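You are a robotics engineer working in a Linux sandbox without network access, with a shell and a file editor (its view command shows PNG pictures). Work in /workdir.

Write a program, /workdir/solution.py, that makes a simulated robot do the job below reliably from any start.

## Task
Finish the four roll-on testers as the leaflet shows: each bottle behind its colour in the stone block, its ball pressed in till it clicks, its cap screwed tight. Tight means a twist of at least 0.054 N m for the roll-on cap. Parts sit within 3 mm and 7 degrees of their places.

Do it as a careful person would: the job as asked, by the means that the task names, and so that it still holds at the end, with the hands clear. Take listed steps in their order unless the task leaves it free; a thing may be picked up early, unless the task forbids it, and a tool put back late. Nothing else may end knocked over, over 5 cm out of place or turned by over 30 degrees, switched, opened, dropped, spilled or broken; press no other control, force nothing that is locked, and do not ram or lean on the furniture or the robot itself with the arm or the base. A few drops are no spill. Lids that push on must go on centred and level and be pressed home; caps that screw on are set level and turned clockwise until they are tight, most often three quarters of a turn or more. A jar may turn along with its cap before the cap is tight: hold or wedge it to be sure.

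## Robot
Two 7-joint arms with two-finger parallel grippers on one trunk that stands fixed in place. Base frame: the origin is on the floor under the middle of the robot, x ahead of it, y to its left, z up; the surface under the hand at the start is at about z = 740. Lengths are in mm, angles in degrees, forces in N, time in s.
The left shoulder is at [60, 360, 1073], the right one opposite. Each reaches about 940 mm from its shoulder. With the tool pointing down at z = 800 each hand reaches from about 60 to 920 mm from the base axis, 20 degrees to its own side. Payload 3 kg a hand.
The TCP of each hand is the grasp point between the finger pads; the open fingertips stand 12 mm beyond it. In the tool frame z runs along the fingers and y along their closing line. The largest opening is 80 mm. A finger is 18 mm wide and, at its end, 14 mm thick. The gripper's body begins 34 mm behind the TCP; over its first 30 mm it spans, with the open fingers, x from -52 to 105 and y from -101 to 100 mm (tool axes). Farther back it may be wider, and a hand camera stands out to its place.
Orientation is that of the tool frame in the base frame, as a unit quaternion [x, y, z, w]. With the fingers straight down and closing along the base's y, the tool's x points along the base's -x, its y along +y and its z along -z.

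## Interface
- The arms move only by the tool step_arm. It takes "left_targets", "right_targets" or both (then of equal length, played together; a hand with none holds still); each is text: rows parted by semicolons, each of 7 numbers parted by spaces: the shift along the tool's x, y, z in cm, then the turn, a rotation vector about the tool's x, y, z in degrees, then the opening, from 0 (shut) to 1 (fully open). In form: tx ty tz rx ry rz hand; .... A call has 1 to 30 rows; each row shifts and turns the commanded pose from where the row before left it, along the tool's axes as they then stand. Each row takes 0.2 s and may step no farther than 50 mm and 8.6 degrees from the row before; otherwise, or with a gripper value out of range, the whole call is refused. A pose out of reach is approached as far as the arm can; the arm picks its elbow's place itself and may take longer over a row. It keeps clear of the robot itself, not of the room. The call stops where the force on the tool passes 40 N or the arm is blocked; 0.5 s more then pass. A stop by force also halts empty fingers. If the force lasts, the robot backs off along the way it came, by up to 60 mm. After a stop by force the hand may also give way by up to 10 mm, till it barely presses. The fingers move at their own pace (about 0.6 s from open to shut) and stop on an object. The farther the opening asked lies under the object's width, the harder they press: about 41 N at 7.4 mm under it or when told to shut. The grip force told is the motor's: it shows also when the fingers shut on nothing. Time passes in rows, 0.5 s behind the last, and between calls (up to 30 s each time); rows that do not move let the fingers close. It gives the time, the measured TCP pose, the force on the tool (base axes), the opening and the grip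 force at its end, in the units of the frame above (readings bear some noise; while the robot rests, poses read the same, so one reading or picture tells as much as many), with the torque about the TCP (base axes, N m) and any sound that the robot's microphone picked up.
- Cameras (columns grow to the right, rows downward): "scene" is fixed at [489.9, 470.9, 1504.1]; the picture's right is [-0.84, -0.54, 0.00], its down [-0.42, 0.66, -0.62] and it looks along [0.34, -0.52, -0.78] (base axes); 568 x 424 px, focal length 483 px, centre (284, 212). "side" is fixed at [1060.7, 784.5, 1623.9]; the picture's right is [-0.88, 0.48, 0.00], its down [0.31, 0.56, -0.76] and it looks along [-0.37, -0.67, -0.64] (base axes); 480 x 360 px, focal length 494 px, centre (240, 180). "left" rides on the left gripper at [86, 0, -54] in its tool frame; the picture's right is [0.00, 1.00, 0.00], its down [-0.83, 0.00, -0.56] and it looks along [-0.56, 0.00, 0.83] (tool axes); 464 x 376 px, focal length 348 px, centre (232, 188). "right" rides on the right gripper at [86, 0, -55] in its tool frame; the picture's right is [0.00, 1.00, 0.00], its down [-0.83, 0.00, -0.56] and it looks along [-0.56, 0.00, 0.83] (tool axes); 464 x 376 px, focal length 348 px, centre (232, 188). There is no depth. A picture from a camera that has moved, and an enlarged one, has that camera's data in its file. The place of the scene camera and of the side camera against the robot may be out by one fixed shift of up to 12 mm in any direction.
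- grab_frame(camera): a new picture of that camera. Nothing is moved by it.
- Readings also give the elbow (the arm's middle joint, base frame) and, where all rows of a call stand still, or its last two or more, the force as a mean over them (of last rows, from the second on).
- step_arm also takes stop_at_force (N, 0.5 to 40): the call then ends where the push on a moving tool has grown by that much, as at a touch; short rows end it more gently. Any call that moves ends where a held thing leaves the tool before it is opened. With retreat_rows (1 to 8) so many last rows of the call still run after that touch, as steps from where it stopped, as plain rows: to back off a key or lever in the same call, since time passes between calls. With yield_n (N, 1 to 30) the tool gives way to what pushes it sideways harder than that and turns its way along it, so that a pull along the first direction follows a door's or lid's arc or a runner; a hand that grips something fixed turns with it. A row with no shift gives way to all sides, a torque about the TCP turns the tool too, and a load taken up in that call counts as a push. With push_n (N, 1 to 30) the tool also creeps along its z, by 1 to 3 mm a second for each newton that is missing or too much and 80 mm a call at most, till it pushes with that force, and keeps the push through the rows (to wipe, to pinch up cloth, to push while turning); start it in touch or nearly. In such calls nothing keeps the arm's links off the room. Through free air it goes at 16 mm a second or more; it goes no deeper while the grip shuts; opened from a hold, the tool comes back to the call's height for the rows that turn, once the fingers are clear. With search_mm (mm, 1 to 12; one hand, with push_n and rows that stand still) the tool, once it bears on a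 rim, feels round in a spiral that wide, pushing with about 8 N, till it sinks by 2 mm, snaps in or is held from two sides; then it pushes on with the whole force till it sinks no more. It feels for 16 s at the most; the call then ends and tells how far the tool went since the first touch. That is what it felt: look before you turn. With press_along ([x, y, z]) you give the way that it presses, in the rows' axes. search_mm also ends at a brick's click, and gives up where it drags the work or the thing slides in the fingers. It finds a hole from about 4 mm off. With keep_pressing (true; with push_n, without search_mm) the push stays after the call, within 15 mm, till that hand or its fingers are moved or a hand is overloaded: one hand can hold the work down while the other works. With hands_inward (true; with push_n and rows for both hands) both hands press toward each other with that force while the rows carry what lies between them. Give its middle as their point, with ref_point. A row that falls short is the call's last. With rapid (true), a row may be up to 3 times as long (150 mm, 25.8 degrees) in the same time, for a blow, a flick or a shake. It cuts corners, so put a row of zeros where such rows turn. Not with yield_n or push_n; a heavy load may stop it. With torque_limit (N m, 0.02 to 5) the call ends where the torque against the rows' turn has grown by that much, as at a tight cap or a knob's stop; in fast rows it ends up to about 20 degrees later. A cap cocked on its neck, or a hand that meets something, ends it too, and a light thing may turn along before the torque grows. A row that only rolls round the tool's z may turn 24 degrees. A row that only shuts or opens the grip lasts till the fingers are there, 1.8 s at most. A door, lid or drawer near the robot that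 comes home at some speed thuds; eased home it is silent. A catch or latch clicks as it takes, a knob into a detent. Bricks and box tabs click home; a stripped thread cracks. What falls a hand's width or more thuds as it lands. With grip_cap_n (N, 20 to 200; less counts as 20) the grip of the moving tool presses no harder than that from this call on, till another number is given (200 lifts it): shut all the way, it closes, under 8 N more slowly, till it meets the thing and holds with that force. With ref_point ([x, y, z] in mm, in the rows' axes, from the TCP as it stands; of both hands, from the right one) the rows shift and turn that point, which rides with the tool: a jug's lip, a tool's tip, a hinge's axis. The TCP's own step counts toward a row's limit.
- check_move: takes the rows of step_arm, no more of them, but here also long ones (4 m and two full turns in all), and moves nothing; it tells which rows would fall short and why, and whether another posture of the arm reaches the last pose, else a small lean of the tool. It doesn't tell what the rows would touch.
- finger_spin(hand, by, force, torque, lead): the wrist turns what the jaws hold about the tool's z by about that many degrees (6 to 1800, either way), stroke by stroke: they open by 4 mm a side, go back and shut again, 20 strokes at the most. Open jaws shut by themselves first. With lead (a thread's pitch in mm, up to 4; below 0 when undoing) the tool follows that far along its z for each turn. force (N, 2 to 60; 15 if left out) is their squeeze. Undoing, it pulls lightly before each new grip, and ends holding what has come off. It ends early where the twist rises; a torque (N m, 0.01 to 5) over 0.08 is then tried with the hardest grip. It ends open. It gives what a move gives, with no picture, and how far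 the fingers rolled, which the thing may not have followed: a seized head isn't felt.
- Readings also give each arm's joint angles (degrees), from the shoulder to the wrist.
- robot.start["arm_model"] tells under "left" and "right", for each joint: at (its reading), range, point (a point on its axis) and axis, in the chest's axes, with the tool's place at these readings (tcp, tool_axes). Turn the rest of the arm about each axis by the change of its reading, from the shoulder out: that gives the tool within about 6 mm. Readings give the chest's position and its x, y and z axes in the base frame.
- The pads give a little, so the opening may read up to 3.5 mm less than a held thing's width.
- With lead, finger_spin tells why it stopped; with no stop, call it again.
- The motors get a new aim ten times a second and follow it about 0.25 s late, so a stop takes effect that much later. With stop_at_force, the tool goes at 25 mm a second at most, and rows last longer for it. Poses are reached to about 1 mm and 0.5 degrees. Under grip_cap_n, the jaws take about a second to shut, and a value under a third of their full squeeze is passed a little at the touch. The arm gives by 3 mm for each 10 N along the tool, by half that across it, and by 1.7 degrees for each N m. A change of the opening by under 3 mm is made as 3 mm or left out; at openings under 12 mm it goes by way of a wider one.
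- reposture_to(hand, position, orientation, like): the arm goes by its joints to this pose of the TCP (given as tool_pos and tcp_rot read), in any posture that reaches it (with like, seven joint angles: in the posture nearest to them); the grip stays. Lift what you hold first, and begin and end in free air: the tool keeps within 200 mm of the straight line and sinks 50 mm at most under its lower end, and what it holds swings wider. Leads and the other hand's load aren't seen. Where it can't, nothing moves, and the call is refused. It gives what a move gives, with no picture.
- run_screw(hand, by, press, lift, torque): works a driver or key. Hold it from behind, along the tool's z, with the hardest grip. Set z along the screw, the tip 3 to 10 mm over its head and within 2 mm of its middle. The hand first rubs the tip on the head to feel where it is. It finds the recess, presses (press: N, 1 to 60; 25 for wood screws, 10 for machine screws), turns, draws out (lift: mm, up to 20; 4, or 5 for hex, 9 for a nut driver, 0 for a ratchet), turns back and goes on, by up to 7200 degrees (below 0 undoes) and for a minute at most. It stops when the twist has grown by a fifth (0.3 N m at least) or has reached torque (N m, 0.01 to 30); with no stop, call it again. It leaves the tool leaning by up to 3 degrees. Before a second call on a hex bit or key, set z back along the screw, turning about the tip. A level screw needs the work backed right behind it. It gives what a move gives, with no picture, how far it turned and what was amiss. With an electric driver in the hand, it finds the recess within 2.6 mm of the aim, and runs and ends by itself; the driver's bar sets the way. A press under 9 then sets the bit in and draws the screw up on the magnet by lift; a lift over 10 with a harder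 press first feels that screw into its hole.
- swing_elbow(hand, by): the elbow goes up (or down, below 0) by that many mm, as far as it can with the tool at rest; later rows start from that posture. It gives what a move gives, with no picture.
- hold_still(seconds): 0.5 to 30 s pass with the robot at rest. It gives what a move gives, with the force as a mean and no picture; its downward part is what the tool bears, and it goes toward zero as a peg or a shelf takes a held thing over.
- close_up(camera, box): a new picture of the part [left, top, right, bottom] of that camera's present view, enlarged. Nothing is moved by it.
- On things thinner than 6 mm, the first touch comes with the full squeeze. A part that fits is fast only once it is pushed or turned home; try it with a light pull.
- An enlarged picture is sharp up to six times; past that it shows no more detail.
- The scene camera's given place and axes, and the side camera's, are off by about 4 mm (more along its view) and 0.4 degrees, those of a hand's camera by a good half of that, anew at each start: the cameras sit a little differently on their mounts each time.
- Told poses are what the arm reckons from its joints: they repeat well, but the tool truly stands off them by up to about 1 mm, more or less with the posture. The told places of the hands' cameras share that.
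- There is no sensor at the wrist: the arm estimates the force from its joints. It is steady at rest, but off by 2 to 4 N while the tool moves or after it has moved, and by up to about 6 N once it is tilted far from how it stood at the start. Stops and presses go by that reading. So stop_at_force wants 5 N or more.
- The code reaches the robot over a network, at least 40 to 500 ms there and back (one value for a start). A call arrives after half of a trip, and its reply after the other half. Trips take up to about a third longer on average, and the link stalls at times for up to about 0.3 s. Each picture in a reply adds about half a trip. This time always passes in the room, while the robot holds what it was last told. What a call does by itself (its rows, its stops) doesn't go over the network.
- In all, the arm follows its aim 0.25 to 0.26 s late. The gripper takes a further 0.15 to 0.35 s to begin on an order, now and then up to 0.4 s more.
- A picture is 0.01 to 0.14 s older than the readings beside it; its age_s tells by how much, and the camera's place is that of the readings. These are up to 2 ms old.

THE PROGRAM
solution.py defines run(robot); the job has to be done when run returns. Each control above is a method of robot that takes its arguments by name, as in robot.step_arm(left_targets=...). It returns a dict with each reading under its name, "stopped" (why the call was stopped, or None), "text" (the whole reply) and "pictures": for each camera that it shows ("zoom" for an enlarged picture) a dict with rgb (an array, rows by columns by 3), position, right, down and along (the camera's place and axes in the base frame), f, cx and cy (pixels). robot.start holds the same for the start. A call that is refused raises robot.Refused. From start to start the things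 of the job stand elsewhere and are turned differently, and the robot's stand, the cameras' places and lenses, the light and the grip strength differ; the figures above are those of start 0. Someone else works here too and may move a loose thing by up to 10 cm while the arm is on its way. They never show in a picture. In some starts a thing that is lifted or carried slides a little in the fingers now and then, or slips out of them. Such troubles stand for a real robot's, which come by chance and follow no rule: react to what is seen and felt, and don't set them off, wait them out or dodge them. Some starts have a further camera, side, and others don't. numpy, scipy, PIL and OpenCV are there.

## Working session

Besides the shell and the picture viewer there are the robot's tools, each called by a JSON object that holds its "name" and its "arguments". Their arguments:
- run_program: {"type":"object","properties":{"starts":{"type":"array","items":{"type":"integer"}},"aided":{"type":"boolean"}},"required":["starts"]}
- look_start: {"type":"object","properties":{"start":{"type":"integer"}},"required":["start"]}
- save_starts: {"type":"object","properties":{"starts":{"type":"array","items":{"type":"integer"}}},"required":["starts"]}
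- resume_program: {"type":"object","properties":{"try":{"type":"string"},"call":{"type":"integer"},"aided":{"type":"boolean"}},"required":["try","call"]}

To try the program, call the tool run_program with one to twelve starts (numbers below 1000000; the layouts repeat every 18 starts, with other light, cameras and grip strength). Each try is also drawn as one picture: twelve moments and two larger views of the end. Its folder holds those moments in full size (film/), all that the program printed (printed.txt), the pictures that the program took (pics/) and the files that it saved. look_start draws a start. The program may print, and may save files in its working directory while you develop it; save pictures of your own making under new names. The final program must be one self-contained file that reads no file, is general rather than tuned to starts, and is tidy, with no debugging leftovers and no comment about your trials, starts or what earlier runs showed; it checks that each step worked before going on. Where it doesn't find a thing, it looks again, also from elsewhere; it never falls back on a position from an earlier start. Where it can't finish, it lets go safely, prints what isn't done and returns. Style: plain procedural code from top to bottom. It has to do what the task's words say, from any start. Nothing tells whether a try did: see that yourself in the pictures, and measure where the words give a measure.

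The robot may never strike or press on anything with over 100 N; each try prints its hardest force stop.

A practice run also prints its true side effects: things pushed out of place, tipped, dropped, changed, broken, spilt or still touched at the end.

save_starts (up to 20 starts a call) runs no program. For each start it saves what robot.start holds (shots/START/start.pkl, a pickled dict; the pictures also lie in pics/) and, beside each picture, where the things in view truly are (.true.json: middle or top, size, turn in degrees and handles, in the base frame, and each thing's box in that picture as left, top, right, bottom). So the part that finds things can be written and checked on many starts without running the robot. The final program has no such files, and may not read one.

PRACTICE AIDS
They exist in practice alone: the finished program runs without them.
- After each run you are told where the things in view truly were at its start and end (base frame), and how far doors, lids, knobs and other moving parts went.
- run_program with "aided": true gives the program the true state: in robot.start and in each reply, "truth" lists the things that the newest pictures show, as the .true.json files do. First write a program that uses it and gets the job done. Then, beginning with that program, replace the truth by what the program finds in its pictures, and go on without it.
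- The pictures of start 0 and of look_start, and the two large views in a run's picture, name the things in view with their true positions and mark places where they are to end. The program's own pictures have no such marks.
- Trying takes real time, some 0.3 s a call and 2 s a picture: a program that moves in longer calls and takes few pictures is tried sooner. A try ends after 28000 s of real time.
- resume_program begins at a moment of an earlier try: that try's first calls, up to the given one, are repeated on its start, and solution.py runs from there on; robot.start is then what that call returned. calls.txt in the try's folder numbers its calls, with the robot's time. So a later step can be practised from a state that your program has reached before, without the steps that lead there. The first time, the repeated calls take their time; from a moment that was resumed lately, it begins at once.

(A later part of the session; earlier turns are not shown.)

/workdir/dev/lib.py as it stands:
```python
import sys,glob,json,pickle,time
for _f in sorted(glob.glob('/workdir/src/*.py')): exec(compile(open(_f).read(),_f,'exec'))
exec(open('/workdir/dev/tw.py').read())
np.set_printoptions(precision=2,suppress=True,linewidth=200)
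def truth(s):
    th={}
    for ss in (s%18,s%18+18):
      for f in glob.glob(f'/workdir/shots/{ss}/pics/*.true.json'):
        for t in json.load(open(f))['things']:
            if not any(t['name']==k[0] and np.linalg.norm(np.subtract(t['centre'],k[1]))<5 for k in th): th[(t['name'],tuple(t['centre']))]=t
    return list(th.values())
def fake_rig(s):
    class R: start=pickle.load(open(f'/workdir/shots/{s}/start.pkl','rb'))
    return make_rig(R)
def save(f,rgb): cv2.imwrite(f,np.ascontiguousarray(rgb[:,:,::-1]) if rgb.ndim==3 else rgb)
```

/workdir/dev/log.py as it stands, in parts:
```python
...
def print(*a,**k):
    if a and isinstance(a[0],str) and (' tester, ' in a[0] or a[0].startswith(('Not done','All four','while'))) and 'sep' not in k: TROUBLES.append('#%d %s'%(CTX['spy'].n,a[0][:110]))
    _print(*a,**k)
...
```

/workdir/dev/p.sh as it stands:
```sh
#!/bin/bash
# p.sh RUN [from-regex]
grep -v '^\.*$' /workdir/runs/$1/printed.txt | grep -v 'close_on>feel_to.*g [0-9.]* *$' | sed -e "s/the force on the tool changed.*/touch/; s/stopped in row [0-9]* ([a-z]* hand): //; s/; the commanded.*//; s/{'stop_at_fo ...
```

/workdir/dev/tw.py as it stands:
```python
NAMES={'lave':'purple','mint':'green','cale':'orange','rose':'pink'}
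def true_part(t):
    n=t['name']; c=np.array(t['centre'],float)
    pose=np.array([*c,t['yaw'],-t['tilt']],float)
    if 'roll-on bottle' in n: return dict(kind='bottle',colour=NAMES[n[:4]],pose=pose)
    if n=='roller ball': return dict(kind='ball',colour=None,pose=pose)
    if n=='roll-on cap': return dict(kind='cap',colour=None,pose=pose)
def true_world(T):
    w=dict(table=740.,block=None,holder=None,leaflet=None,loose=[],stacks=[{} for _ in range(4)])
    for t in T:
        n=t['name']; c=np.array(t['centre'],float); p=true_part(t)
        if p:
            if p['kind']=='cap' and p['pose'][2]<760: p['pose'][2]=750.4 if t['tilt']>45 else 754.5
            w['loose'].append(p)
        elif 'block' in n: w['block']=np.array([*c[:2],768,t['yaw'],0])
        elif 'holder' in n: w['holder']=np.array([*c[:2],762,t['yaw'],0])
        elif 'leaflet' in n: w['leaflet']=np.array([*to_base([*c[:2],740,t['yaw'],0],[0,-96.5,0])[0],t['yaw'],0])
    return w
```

View /workdir/view/a.png

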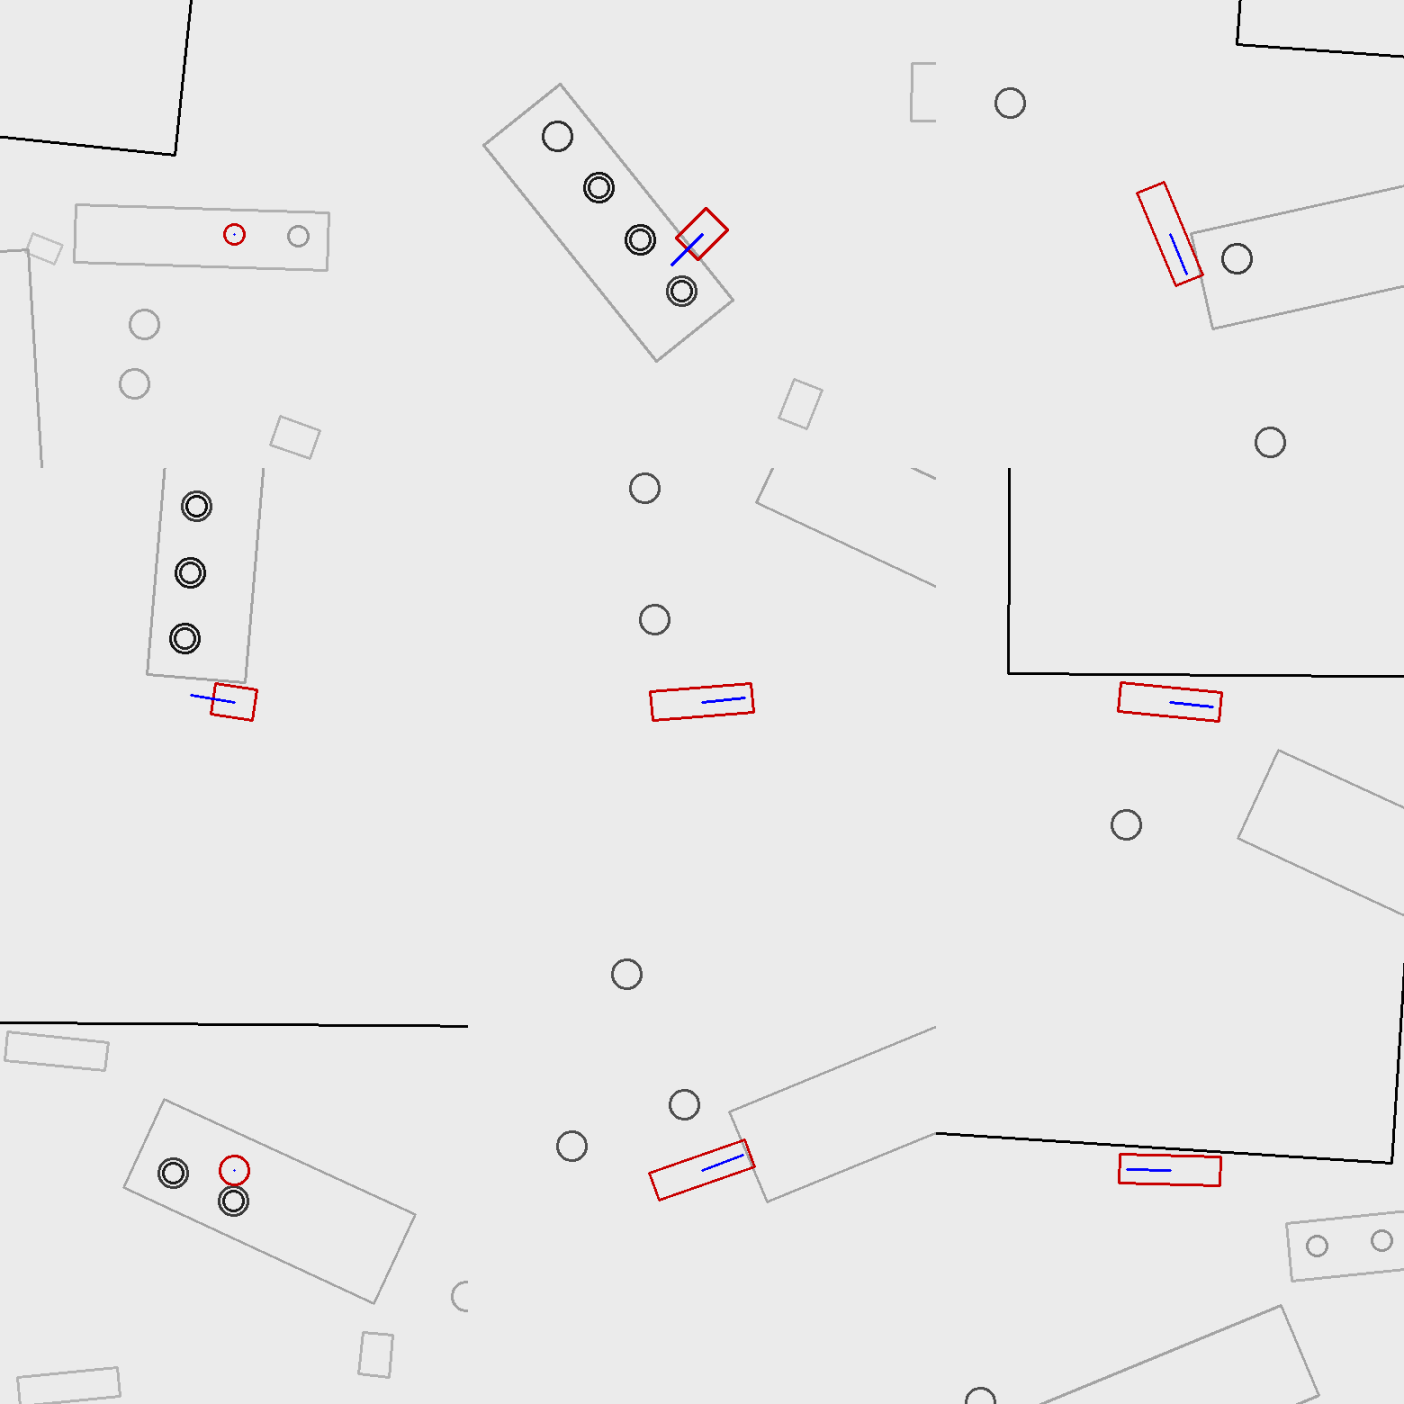

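```bash
cd /workdir && dev/p.sh 038_start12 '^#695 plan' 220 | head -24; dev/p.sh 038_start6 '^#623 plan' 200 | head -3;  dev/p.sh 038_start6 '#450' 200 | grep -B8 -A3 "not where" | head -30
```

```text
#695 plan cap right cost 8 [685.6 -28.5 756. 170.8 10. ] [510.6 -91.8 756. 30. 10. ] RELAY
 #697 reposture right j3 -13 -> [36.2, 52.8, 5.5, 62.3, -14.2, 64.9, 91.1] 
 locate cap [689.5 -30.5 750.6 171.2 -90. ] moved [-2.5 -1. 0. 0.4] q 0.64 err [-1.5 0.5 0.6] tilt 90
 upturned -0.04
 upturned -0.11
 #707 reposture right j3 48 -> [24.0, 45.1, 3.5, 78.1, 3.6, 65.1, -146.8] 
 held: true-believed in tool frame [-1.4 -0.3 0.4] tilt 90 believed -90
 #711 1162s set_down>feel_to r sf5 [511.5, -91.8, 755.8] F [-0.6, -0.5, 1.4] g 19.2 touch
#714 plan cap right cost 53 [510.6 -91.8 757.6 30. -40. ] [764.3 100.1 830.6 90. 50. ] 
 #717 reposture right j3 -26 -> [26.1, 17.9, 4.4, 126.0, -1.6, 36.1, 2.0] 
 locate cap [506. -97.1 750.6 30.6 -90. ] moved [ 1. -2.1 0. 0.6] q 0.68 err [1. 0.9 0.6] tilt 90
 upturned 0.74
 upturned 0.88
#721 plan cap right cost 55 [ 500.7 -100.8 757.7 210.5 -40. ] [764.3 100.1 830.6 90. 50. ] 
 #725 reposture right j3 43 -> [29.5, 7.9, 1.0, 141.2, -0.3, 31.4, -179.6] 
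 #726 1194s travel>travel>move r [472.2, -115.8, 851.0] F [0.5, 0.0, 0.6] g 35.3 the arm was blocked (forearm on something outside)
pink tester, cap: the right arm was stopped: the arm was blocked (forearm on something outside)
 #731 reposture right j3 85 -> [14.3, 2.8, 16.2, 140.9, -1.6, 36.6, -179.2] 
 #745 reposture left j3 22 -> [19.1, 18.0, -0.6, 86.3, 7.2, 96.4, 18.3] 
#750 SURVEY table 740.1 block [695. 103.9 768.1 -4.8 0. ] holder [ 747.9 -199.5 762.1 -120.4 0. ] leaflet [826.6 120.1 740.1 -91.2 0. ] missing 0 [{'bottle': 0, 'ball': 0, 'cap': 0}, {'bottle': 0, 'ball': 0, 'cap': 0}, {
 cap[506 -98 751 33 -90] cap[583 86 751 81 -90]
pink tester, cap: no hand has room to take the cap
 #753 reposture right j3 -14 -> [-5.3, -35.0, 6.3, 149.1, 3.9, 65.6, -46.5] 
 #758 reposture right j3 24 -> [18.6, 18.2, 0.0, 86.1, 7.3, 96.6, 17.9] 
#623 plan cap right cost 75 [611.1 -85.1 765.2 105. 16. ] [480. 330. 765.2 90. 16. ] RELAY
 #625 reposture right j3 -7 -> [-4.9, -34.6, 6.1, 148.5, 3.2, 66.2, -46.2] 
 locate cap [610.6 -87.9 754.7 0. -0. ] moved [-0.5 -2.8 0. 0. ] q 0.66 err [-0.4 -0.9 0.7] tilt 0
 #488 674s put_in>move r sf12 [620.9, -35.4, 848.4] F [-1.7, 1.9, -0.3] g 13.2 
 #489 676s put_in>feel_to r sf6 [621.3, -34.9, 834.9] F [-1.5, 1.1, -0.9] g 13.2 touch
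 #490 678s press r p28 [622.8, -33.5, 832.5] F [-5.8, -1.6, 26.6] g 13.2 snap
 block True [586.4 25.5 768.5 -68.2 -0. ]
 locate pink in block [620.4 -35.1 785.5 0. -0. ] moved [-1. -0.3 -0. 0. ] q 0.69 err [-0.6 -0.1 0.5] tilt 0
 sits_home ball 3 True
#496 plan cap right cost 4 [ 511.6 -119.5 765.2 60. 8. ] [604.3 7.9 835. 75. 8. ] 
 locate cap [ 511.6 -119.5 754.7 0. 0. ] moved [0. 0. 0. 0.] q 0.00 err [-42.4 -48.5 0.7] tilt 0
orange tester, cap: the cap is not where it was seen
 #502 reposture right j3 24 -> [26.5, 4.5, 0.8, 140.2, 8.6, 29.0, -39.8] 
 #507 reposture right j3 -5 -> [9.4, 18.6, 11.2, 85.9, 4.0, 96.3, 20.5] 
#521 SURVEY table 740.2 block [586.9 25.8 768.2 -68.6 0. ] holder [ 702.5 -142.5 762.2 -84.2 0. ] leaflet [768.9 83.1 740.2 -93.9 0. ] missing 0 [{}, {}, {'bottle': 0, 'ball': 0}, {'bottle': 0, 'ball'
--
elbow min y (-424.9, 140)
calls 722
 
#138 purple tester, bottle: no hand has room to take the bottle
#164 purple tester, bottle: no hand has room to take the bottle
#190 purple tester, bottle: no hand has room to take the bottle
#228 INJECT drop bottle at [606.6 79.9 870.2 -30. -0. ]
#230 green tester, bottle: injected
#281 green tester, bottle: the bottle is not where it was seen
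#307 green tester, bottle: no hand has room to take the bottle
#329 green tester, bottle: no hand has room to take the bottle
#355 green tester, bottle: no hand has room to take the bottle
#450 INJECT drop ball at [651.8 -67.5 863.2 -27.8 -0.1]
#452 pink tester, ball: injected
#498 orange tester, cap: the cap is not where it was seen
#591 INJECT drop cap at [610.1 -75.2 880.7 92.7 8. ]
#593 pink tester, cap: injected
```

```bash
cd /workdir/dev && python3 - <<'EOF'
from lib import *
r=fake_rig(0); m=r['robot'].start['arm_model']['right']
for k in m: print(k,np.array(m[k]).round(2).tolist())
EOF
cat x8.py | head -40; ls ../runs/036_start11; tail -50 ../runs/036_start11/printed.txt | cut -c1-200
```

```text
at [2.14, -6.59, 0.45, 132.15, 0.07, 54.45, 2.53]
range [[-164.0, 164.0], [-99.0, 99.0], [-164.0, 164.0], [6.0, 174.0], [-164.0, 164.0], [-33.0, 179.0], [-209.0, 119.0]]
point [[60.0, -360.0, 0.0], [60.0, -360.0, 0.0], [23.8, -361.4, 313.9], [105.6, -357.6, 323.4], [465.6, -341.5, 167.2], [465.6, -341.5, 167.2], [553.5, -337.6, 60.2]]
axis [[0.0, 0.0, 1.0], [-0.04, 1.0, 0.0], [-0.11, -0.0, 0.99], [-0.05, 1.0, -0.0], [0.81, 0.04, -0.58], [-0.04, 1.0, 0.0], [-0.0, 0.0, -1.0]]
np.set_printoptions(precision=0,suppress=True,linewidth=200)
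def run(robot):
    rig=make_rig(robot); h='left'
    print(robot.start['arm_model']['left'])
    move(rig,'right',[np.array([420,-350,1060,45,0.])],tolerance=5)
    for pos in [(475,-67,900),(480,200,900),(600,0,900),(720,20,900)]:
        b=bearing(np.array(pos)-rig['shoulder'][h]); move(rig,h,[np.array([*pos,b,0])+UP*60,np.array([*pos,b,0])],tolerance=5)
        straighten(rig,h,np.array([*pos,b,0])-UP*30); like=reading(rig,h,'joint angles'); P,Q=rig['reply']['left_tool_pos'],rig['reply']['left_tcp_rot']
        print(pos,like)
        for d in (0,25,-25,45,-45,65,-65,90,-90):
            out=[]
            try:
                move(rig,h,[np.array([*pos,b+d,0])],tolerance=5)
                for t in (24,40,55,0):
                    play(rig,h,rows_along(rig,h,between(tool_pose(rig,h),[np.array([*pos,b+d,t])],45,8)))
                    j=reading(rig,h,'joint angles'); out.append('t%d j3 %d j5 %d j6 %d ey %d'%(tool_pose(rig,h)[4],j[2],j[4],j[5],reading(rig,h,'elbow')[1]))
            except Trouble as e: out.append(str(e)[:60])
            print('  d',d,' | '.join(out))
            try: rig['reply']=robot.reposture_to(hand=h,position=P,orientation=Q,like=like.tolist())
            except robot.Refused as e: print('refused',str(e)[:80])
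    print('-'*2400)
calls.txt
film
film.png
pics
printed.txt
solution.py
{'at': [4.15, -3.08, 7.03, 122.67, 0.44, 60.39, 10.97], 'range': [[-164.0, 164.0], [-99.0, 99.0], [-164.0, 164.0], [6.0, 174.0], [-164.0, 164.0], [-33.0, 179.0], [-209.0, 119.0]], 'point': [[60.0, 360
(475, -67, 900) [ 42.  21.   4. 118.  -2.  41.   1.]
  d 0 t23 j3 2 j5 -4 j6 5 ey 240 | t40 j3 -4 j5 -4 j6 -21 ey 219 | t47 j3 -2 j5 0 j6 -32 ey 207 | t0 j3 2 j5 0 j6 42 ey 226
  d 25 t23 j3 -16 j5 -25 j6 11 ey 219 | t39 j3 -61 j5 -48 j6 -12 ey 139 | t54 j3 -74 j5 -26 j6 -30 ey 66 | t0 j3 2 j5 -1 j6 41 ey 226
  d -25 t23 j3 23 j5 18 j6 10 ey 262 | t39 j3 58 j5 30 j6 -11 ey 327 | t54 j3 70 j5 18 j6 -29 ey 402 | t0 j3 0 j5 0 j6 41 ey 224
  d 45 t24 j3 -19 j5 -32 j6 21 ey 212 | t39 j3 -36 j5 -66 j6 18 ey 188 | t54 j3 -73 j5 -50 j6 0 ey 90 | t0 j3 -12 j5 6 j6 41 ey 208
  d -45 t23 j3 28 j5 25 j6 19 ey 270 | t40 j3 52 j5 53 j6 11 ey 314 | t55 j3 69 j5 72 j6 6 ey 385 | t0 j3 9 j5 -4 j6 42 ey 236
  d 65 t23 j3 -19 j5 -29 j6 33 ey 199 | t40 j3 -28 j5 -52 j6 35 ey 180 | t54 j3 -60 j5 -41 j6 28 ey 112 | t0 j3 -22 j5 11 j6 42 ey 195
  d -65 t24 j3 29 j5 24 j6 30 ey 277 | t39 j3 40 j5 43 j6 32 ey 304 | t55 j3 47 j5 58 j6 37 ey 332 | t0 j3 13 j5 -7 j6 42 ey 240
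  d 90 t24 j3 -18 j5 -23 j6 46 ey 184 | t39 j3 -36 j5 -27 j6 51 ey 140 | t55 j3 -52 j5 -23 j6 55 ey 92 | t0 j3 -33 j5 19 j6 44 ey 176
  d -90 t24 j3 30 j5 16 j6 45 ey 277 | t39 j3 35 j5 27 j6 52 ey 297 | t55 j3 37 j5 37 j6 60 ey 314 | t0 j3 17 j5 -9 j6 41 ey 246
(480, 200, 900) [ 27.   1.  -6. 147.   0.  32.  -0.]
  d 0 t23 j3 -5 j5 0 j6 -4 ey 332 | t39 j3 -5 j5 -1 j6 -32 ey 314 | t39 j3 -5 j5 -1 j6 -32 ey 312 | t0 j3 -5 j5 0 j6 32 ey 329
  d 25 t24 j3 -5 j5 -64 j6 8 ey 340 | t39 j3 95 j5 -27 j6 -23 ey 156 | t48 j3 104 j5 -6 j6 -32 ey 123 | t0 j3 64 j5 -3 j6 32 ey 337
  d -25 t24 j3 35 j5 64 j6 8 ey 321 | t39 j3 33 j5 118 j6 15 ey 325 | t55 j3 29 j5 134 j6 33 ey 333 | t0 j3 32 j5 0 j6 32 ey 332
  d 45 t23 j3 30 j5 -56 j6 18 ey 332 | t40 j3 92 j5 -19 j6 -2 ey 154 | t55 j3 99 j5 -12 j6 -10 ey 84 | t0 j3 69 j5 -3 j6 32 ey 340
  d -45 t23 j3 12 j5 57 j6 19 ey 329 | t39 j3 9 j5 90 j6 28 ey 334 | t54 j3 6 j5 104 j6 43 ey 343 | t0 j3 12 j5 0 j6 32 ey 330
  d 65 t23 j3 12 j5 -48 j6 30 ey 327 | t39 j3 -86 j5 -19 j6 17 ey 166 | t55 j3 -79 j5 -10 j6 16 ey 96 | t0 j3 -76 j5 5 j6 32 ey 313
  d -65 t24 j3 -23 j5 49 j6 30 ey 334 | t39 j3 -25 j5 69 j6 41 ey 336 | t54 j3 -27 j5 81 j6 57 ey 333 | t0 j3 -20 j5 0 j6 31 ey 327
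  d 90 t23 j3 -83 j5 21 j6 37 ey 147 | t39 j3 -79 j5 17 j6 41 ey 98 | t55 j3 -76 j5 12 j6 46 ey 68 | t0 j3 -84 j5 27 j6 36 ey 244
  d -90 t24 j3 -15 j5 38 j6 42 ey 330 | t39 j3 -16 j5 51 j6 56 ey 330 | t54 j3 -17 j5 59 j6 71 ey 331 | t0 j3 -12 j5 1 j6 32 ey 327
(600, 0, 900) [ 32.  29.   2. 104.  -1.  47.   1.]
  d 0 t24 j3 1 j5 -2 j6 9 ey 249 | t39 j3 -1 j5 -2 j6 -15 ey 240 | t50 j3 0 j5 0 j6 -32 ey 231 | t0 j3 0 j5 0 j6 46 ey 236
  d 25 t24 j3 -16 j5 -15 j6 14 ey 219 | t39 j3 -47 j5 -29 j6 -6 ey 154 | t54 j3 -66 j5 -20 j6 -24 ey 70 | t0 j3 1 j5 -1 j6 45 ey 238
  d -25 t23 j3 19 j5 11 j6 14 ey 283 | t40 j3 46 j5 20 j6 -7 ey 342 | t54 j3 61 j5 7 j6 -22 ey 419 | t0 j3 2 j5 -1 j6 46 ey 239
  d 45 t23 j3 -20 j5 -21 j6 24 ey 206 | t40 j3 -43 j5 -44 j6 14 ey 160 | t54 j3 -65 j5 -48 j6 4 ey 87 | t0 j3 -6 j5 4 j6 46 ey 224
  d -45 t23 j3 25 j5 17 j6 23 ey 296 | t39 j3 47 j5 35 j6 12 ey 350 | t55 j3 67 j5 40 j6 3 ey 437 | t0 j3 8 j5 -5 j6 46 ey 250
  d 65 t23 j3 -24 j5 -19 j6 35 ey 187 | t39 j3 -36 j5 -37 j6 33 ey 157 | t55 j3 -48 j5 -46 j6 35 ey 117 | t0 j3 -10 j5 6 j6 47 ey 216
  d -65 t23 j3 27 j5 15 j6 34 ey 305 | t40 j3 41 j5 32 j6 32 ey 346 | t55 j3 50 j5 43 j6 33 ey 390 | t0 j3 12 j5 -8 j6 47 ey 258
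  d 90 t23 j3 -23 j5 -14 j6 49 ey 174 | t40 j3 -31 j5 -25 j6 55 ey 140 | t54 j3 -42 j5 -27 j6 60 ey 99 | t0 j3 -21 j5 14 j6 48 ey 195
  d -90 t23 j3 28 j5 10 j6 49 ey 306 | t40 j3 35 j5 22 j6 55 ey 336 | t54 j3 39 j5 29 j6 61 ey 360 | t0 j3 17 j5 -11 j6 47 ey 267
(720, 20, 900) [27. 46.  0. 76. -0. 59.  0.]
  d 0 t24 j3 0 j5 0 j6 19 ey 245 | t39 j3 0 j5 0 j6 -5 ey 243 | t55 j3 0 j5 0 j6 -27 ey 233 | t0 j3 0 j5 0 j6 58 ey 232
  d 25 t23 j3 -12 j5 -8 j6 24 ey 211 | t40 j3 -31 j5 -17 j6 2 ey 169 | t54 j3 -53 j5 -11 j6 -14 ey 100 | t0 j3 0 j5 0 j6 58 ey 231
  d -25 t24 j3 15 j5 6 j6 23 ey 281 | t39 j3 32 j5 13 j6 3 ey 322 | t55 j3 52 j5 7 j6 -14 ey 391 | t0 j3 1 j5 -1 j6 58 ey 233
  d 45 t23 j3 -20 j5 -9 j6 32 ey 189 | t40 j3 -37 j5 -22 j6 19 ey 146 | t54 j3 -55 j5 -29 j6 10 ey 95 | t0 j3 -6 j5 4 j6 59 ey 218
  d -45 t24 j3 21 j5 8 j6 31 ey 296 | t39 j3 37 j5 21 j6 19 ey 346 | t54 j3 56 j5 27 j6 10 ey 408 | t0 j3 7 j5 -5 j6 59 ey 245
  d 65 t23 j3 -24 j5 -8 j6 44 ey 171 | t40 j3 -35 j5 -20 j6 39 ey 137 | t55 j3 -46 j5 -30 j6 37 ey 104 | t0 j3 -10 j5 8 j6 59 ey 210
  d -65 t23 j3 26 j5 6 j6 43 ey 309 | t39 j3 36 j5 19 j6 38 ey 347 | t55 j3 47 j5 29 j6 37 ey 389 | t0 j3 11 j5 -9 j6 58 ey 253
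  d 90 t24 j3 -25 j5 -5 j6 60 ey 160 | t40 j3 -32 j5 -14 j6 65 ey 133 | t54 j3 -37 j5 -21 j6 71 ey 112 | t0 j3 -13 j5 11 j6 59 ey 204
  d -90 t24 j3 28 j5 2 j6 61 ey 306 | t40 j3 34 j5 12 j6 65 ey 332 | t55 j3 40 j5 19 j6 70 ey 352 | t0 j3 16 j5 -13 j6 58 ey 261
--------------------------------------------------------------------------------------------------------------------------------------------------------------------------------------------------------Traceback (most recent call last):
  File "<stdin>", line 3, in <module>
numpy._core._exceptions._UFuncOutputCastingError: Cannot cast ufunc 'multiply' output from dtype('float64') to dtype('bool') with casting rule 'same_kind'
```

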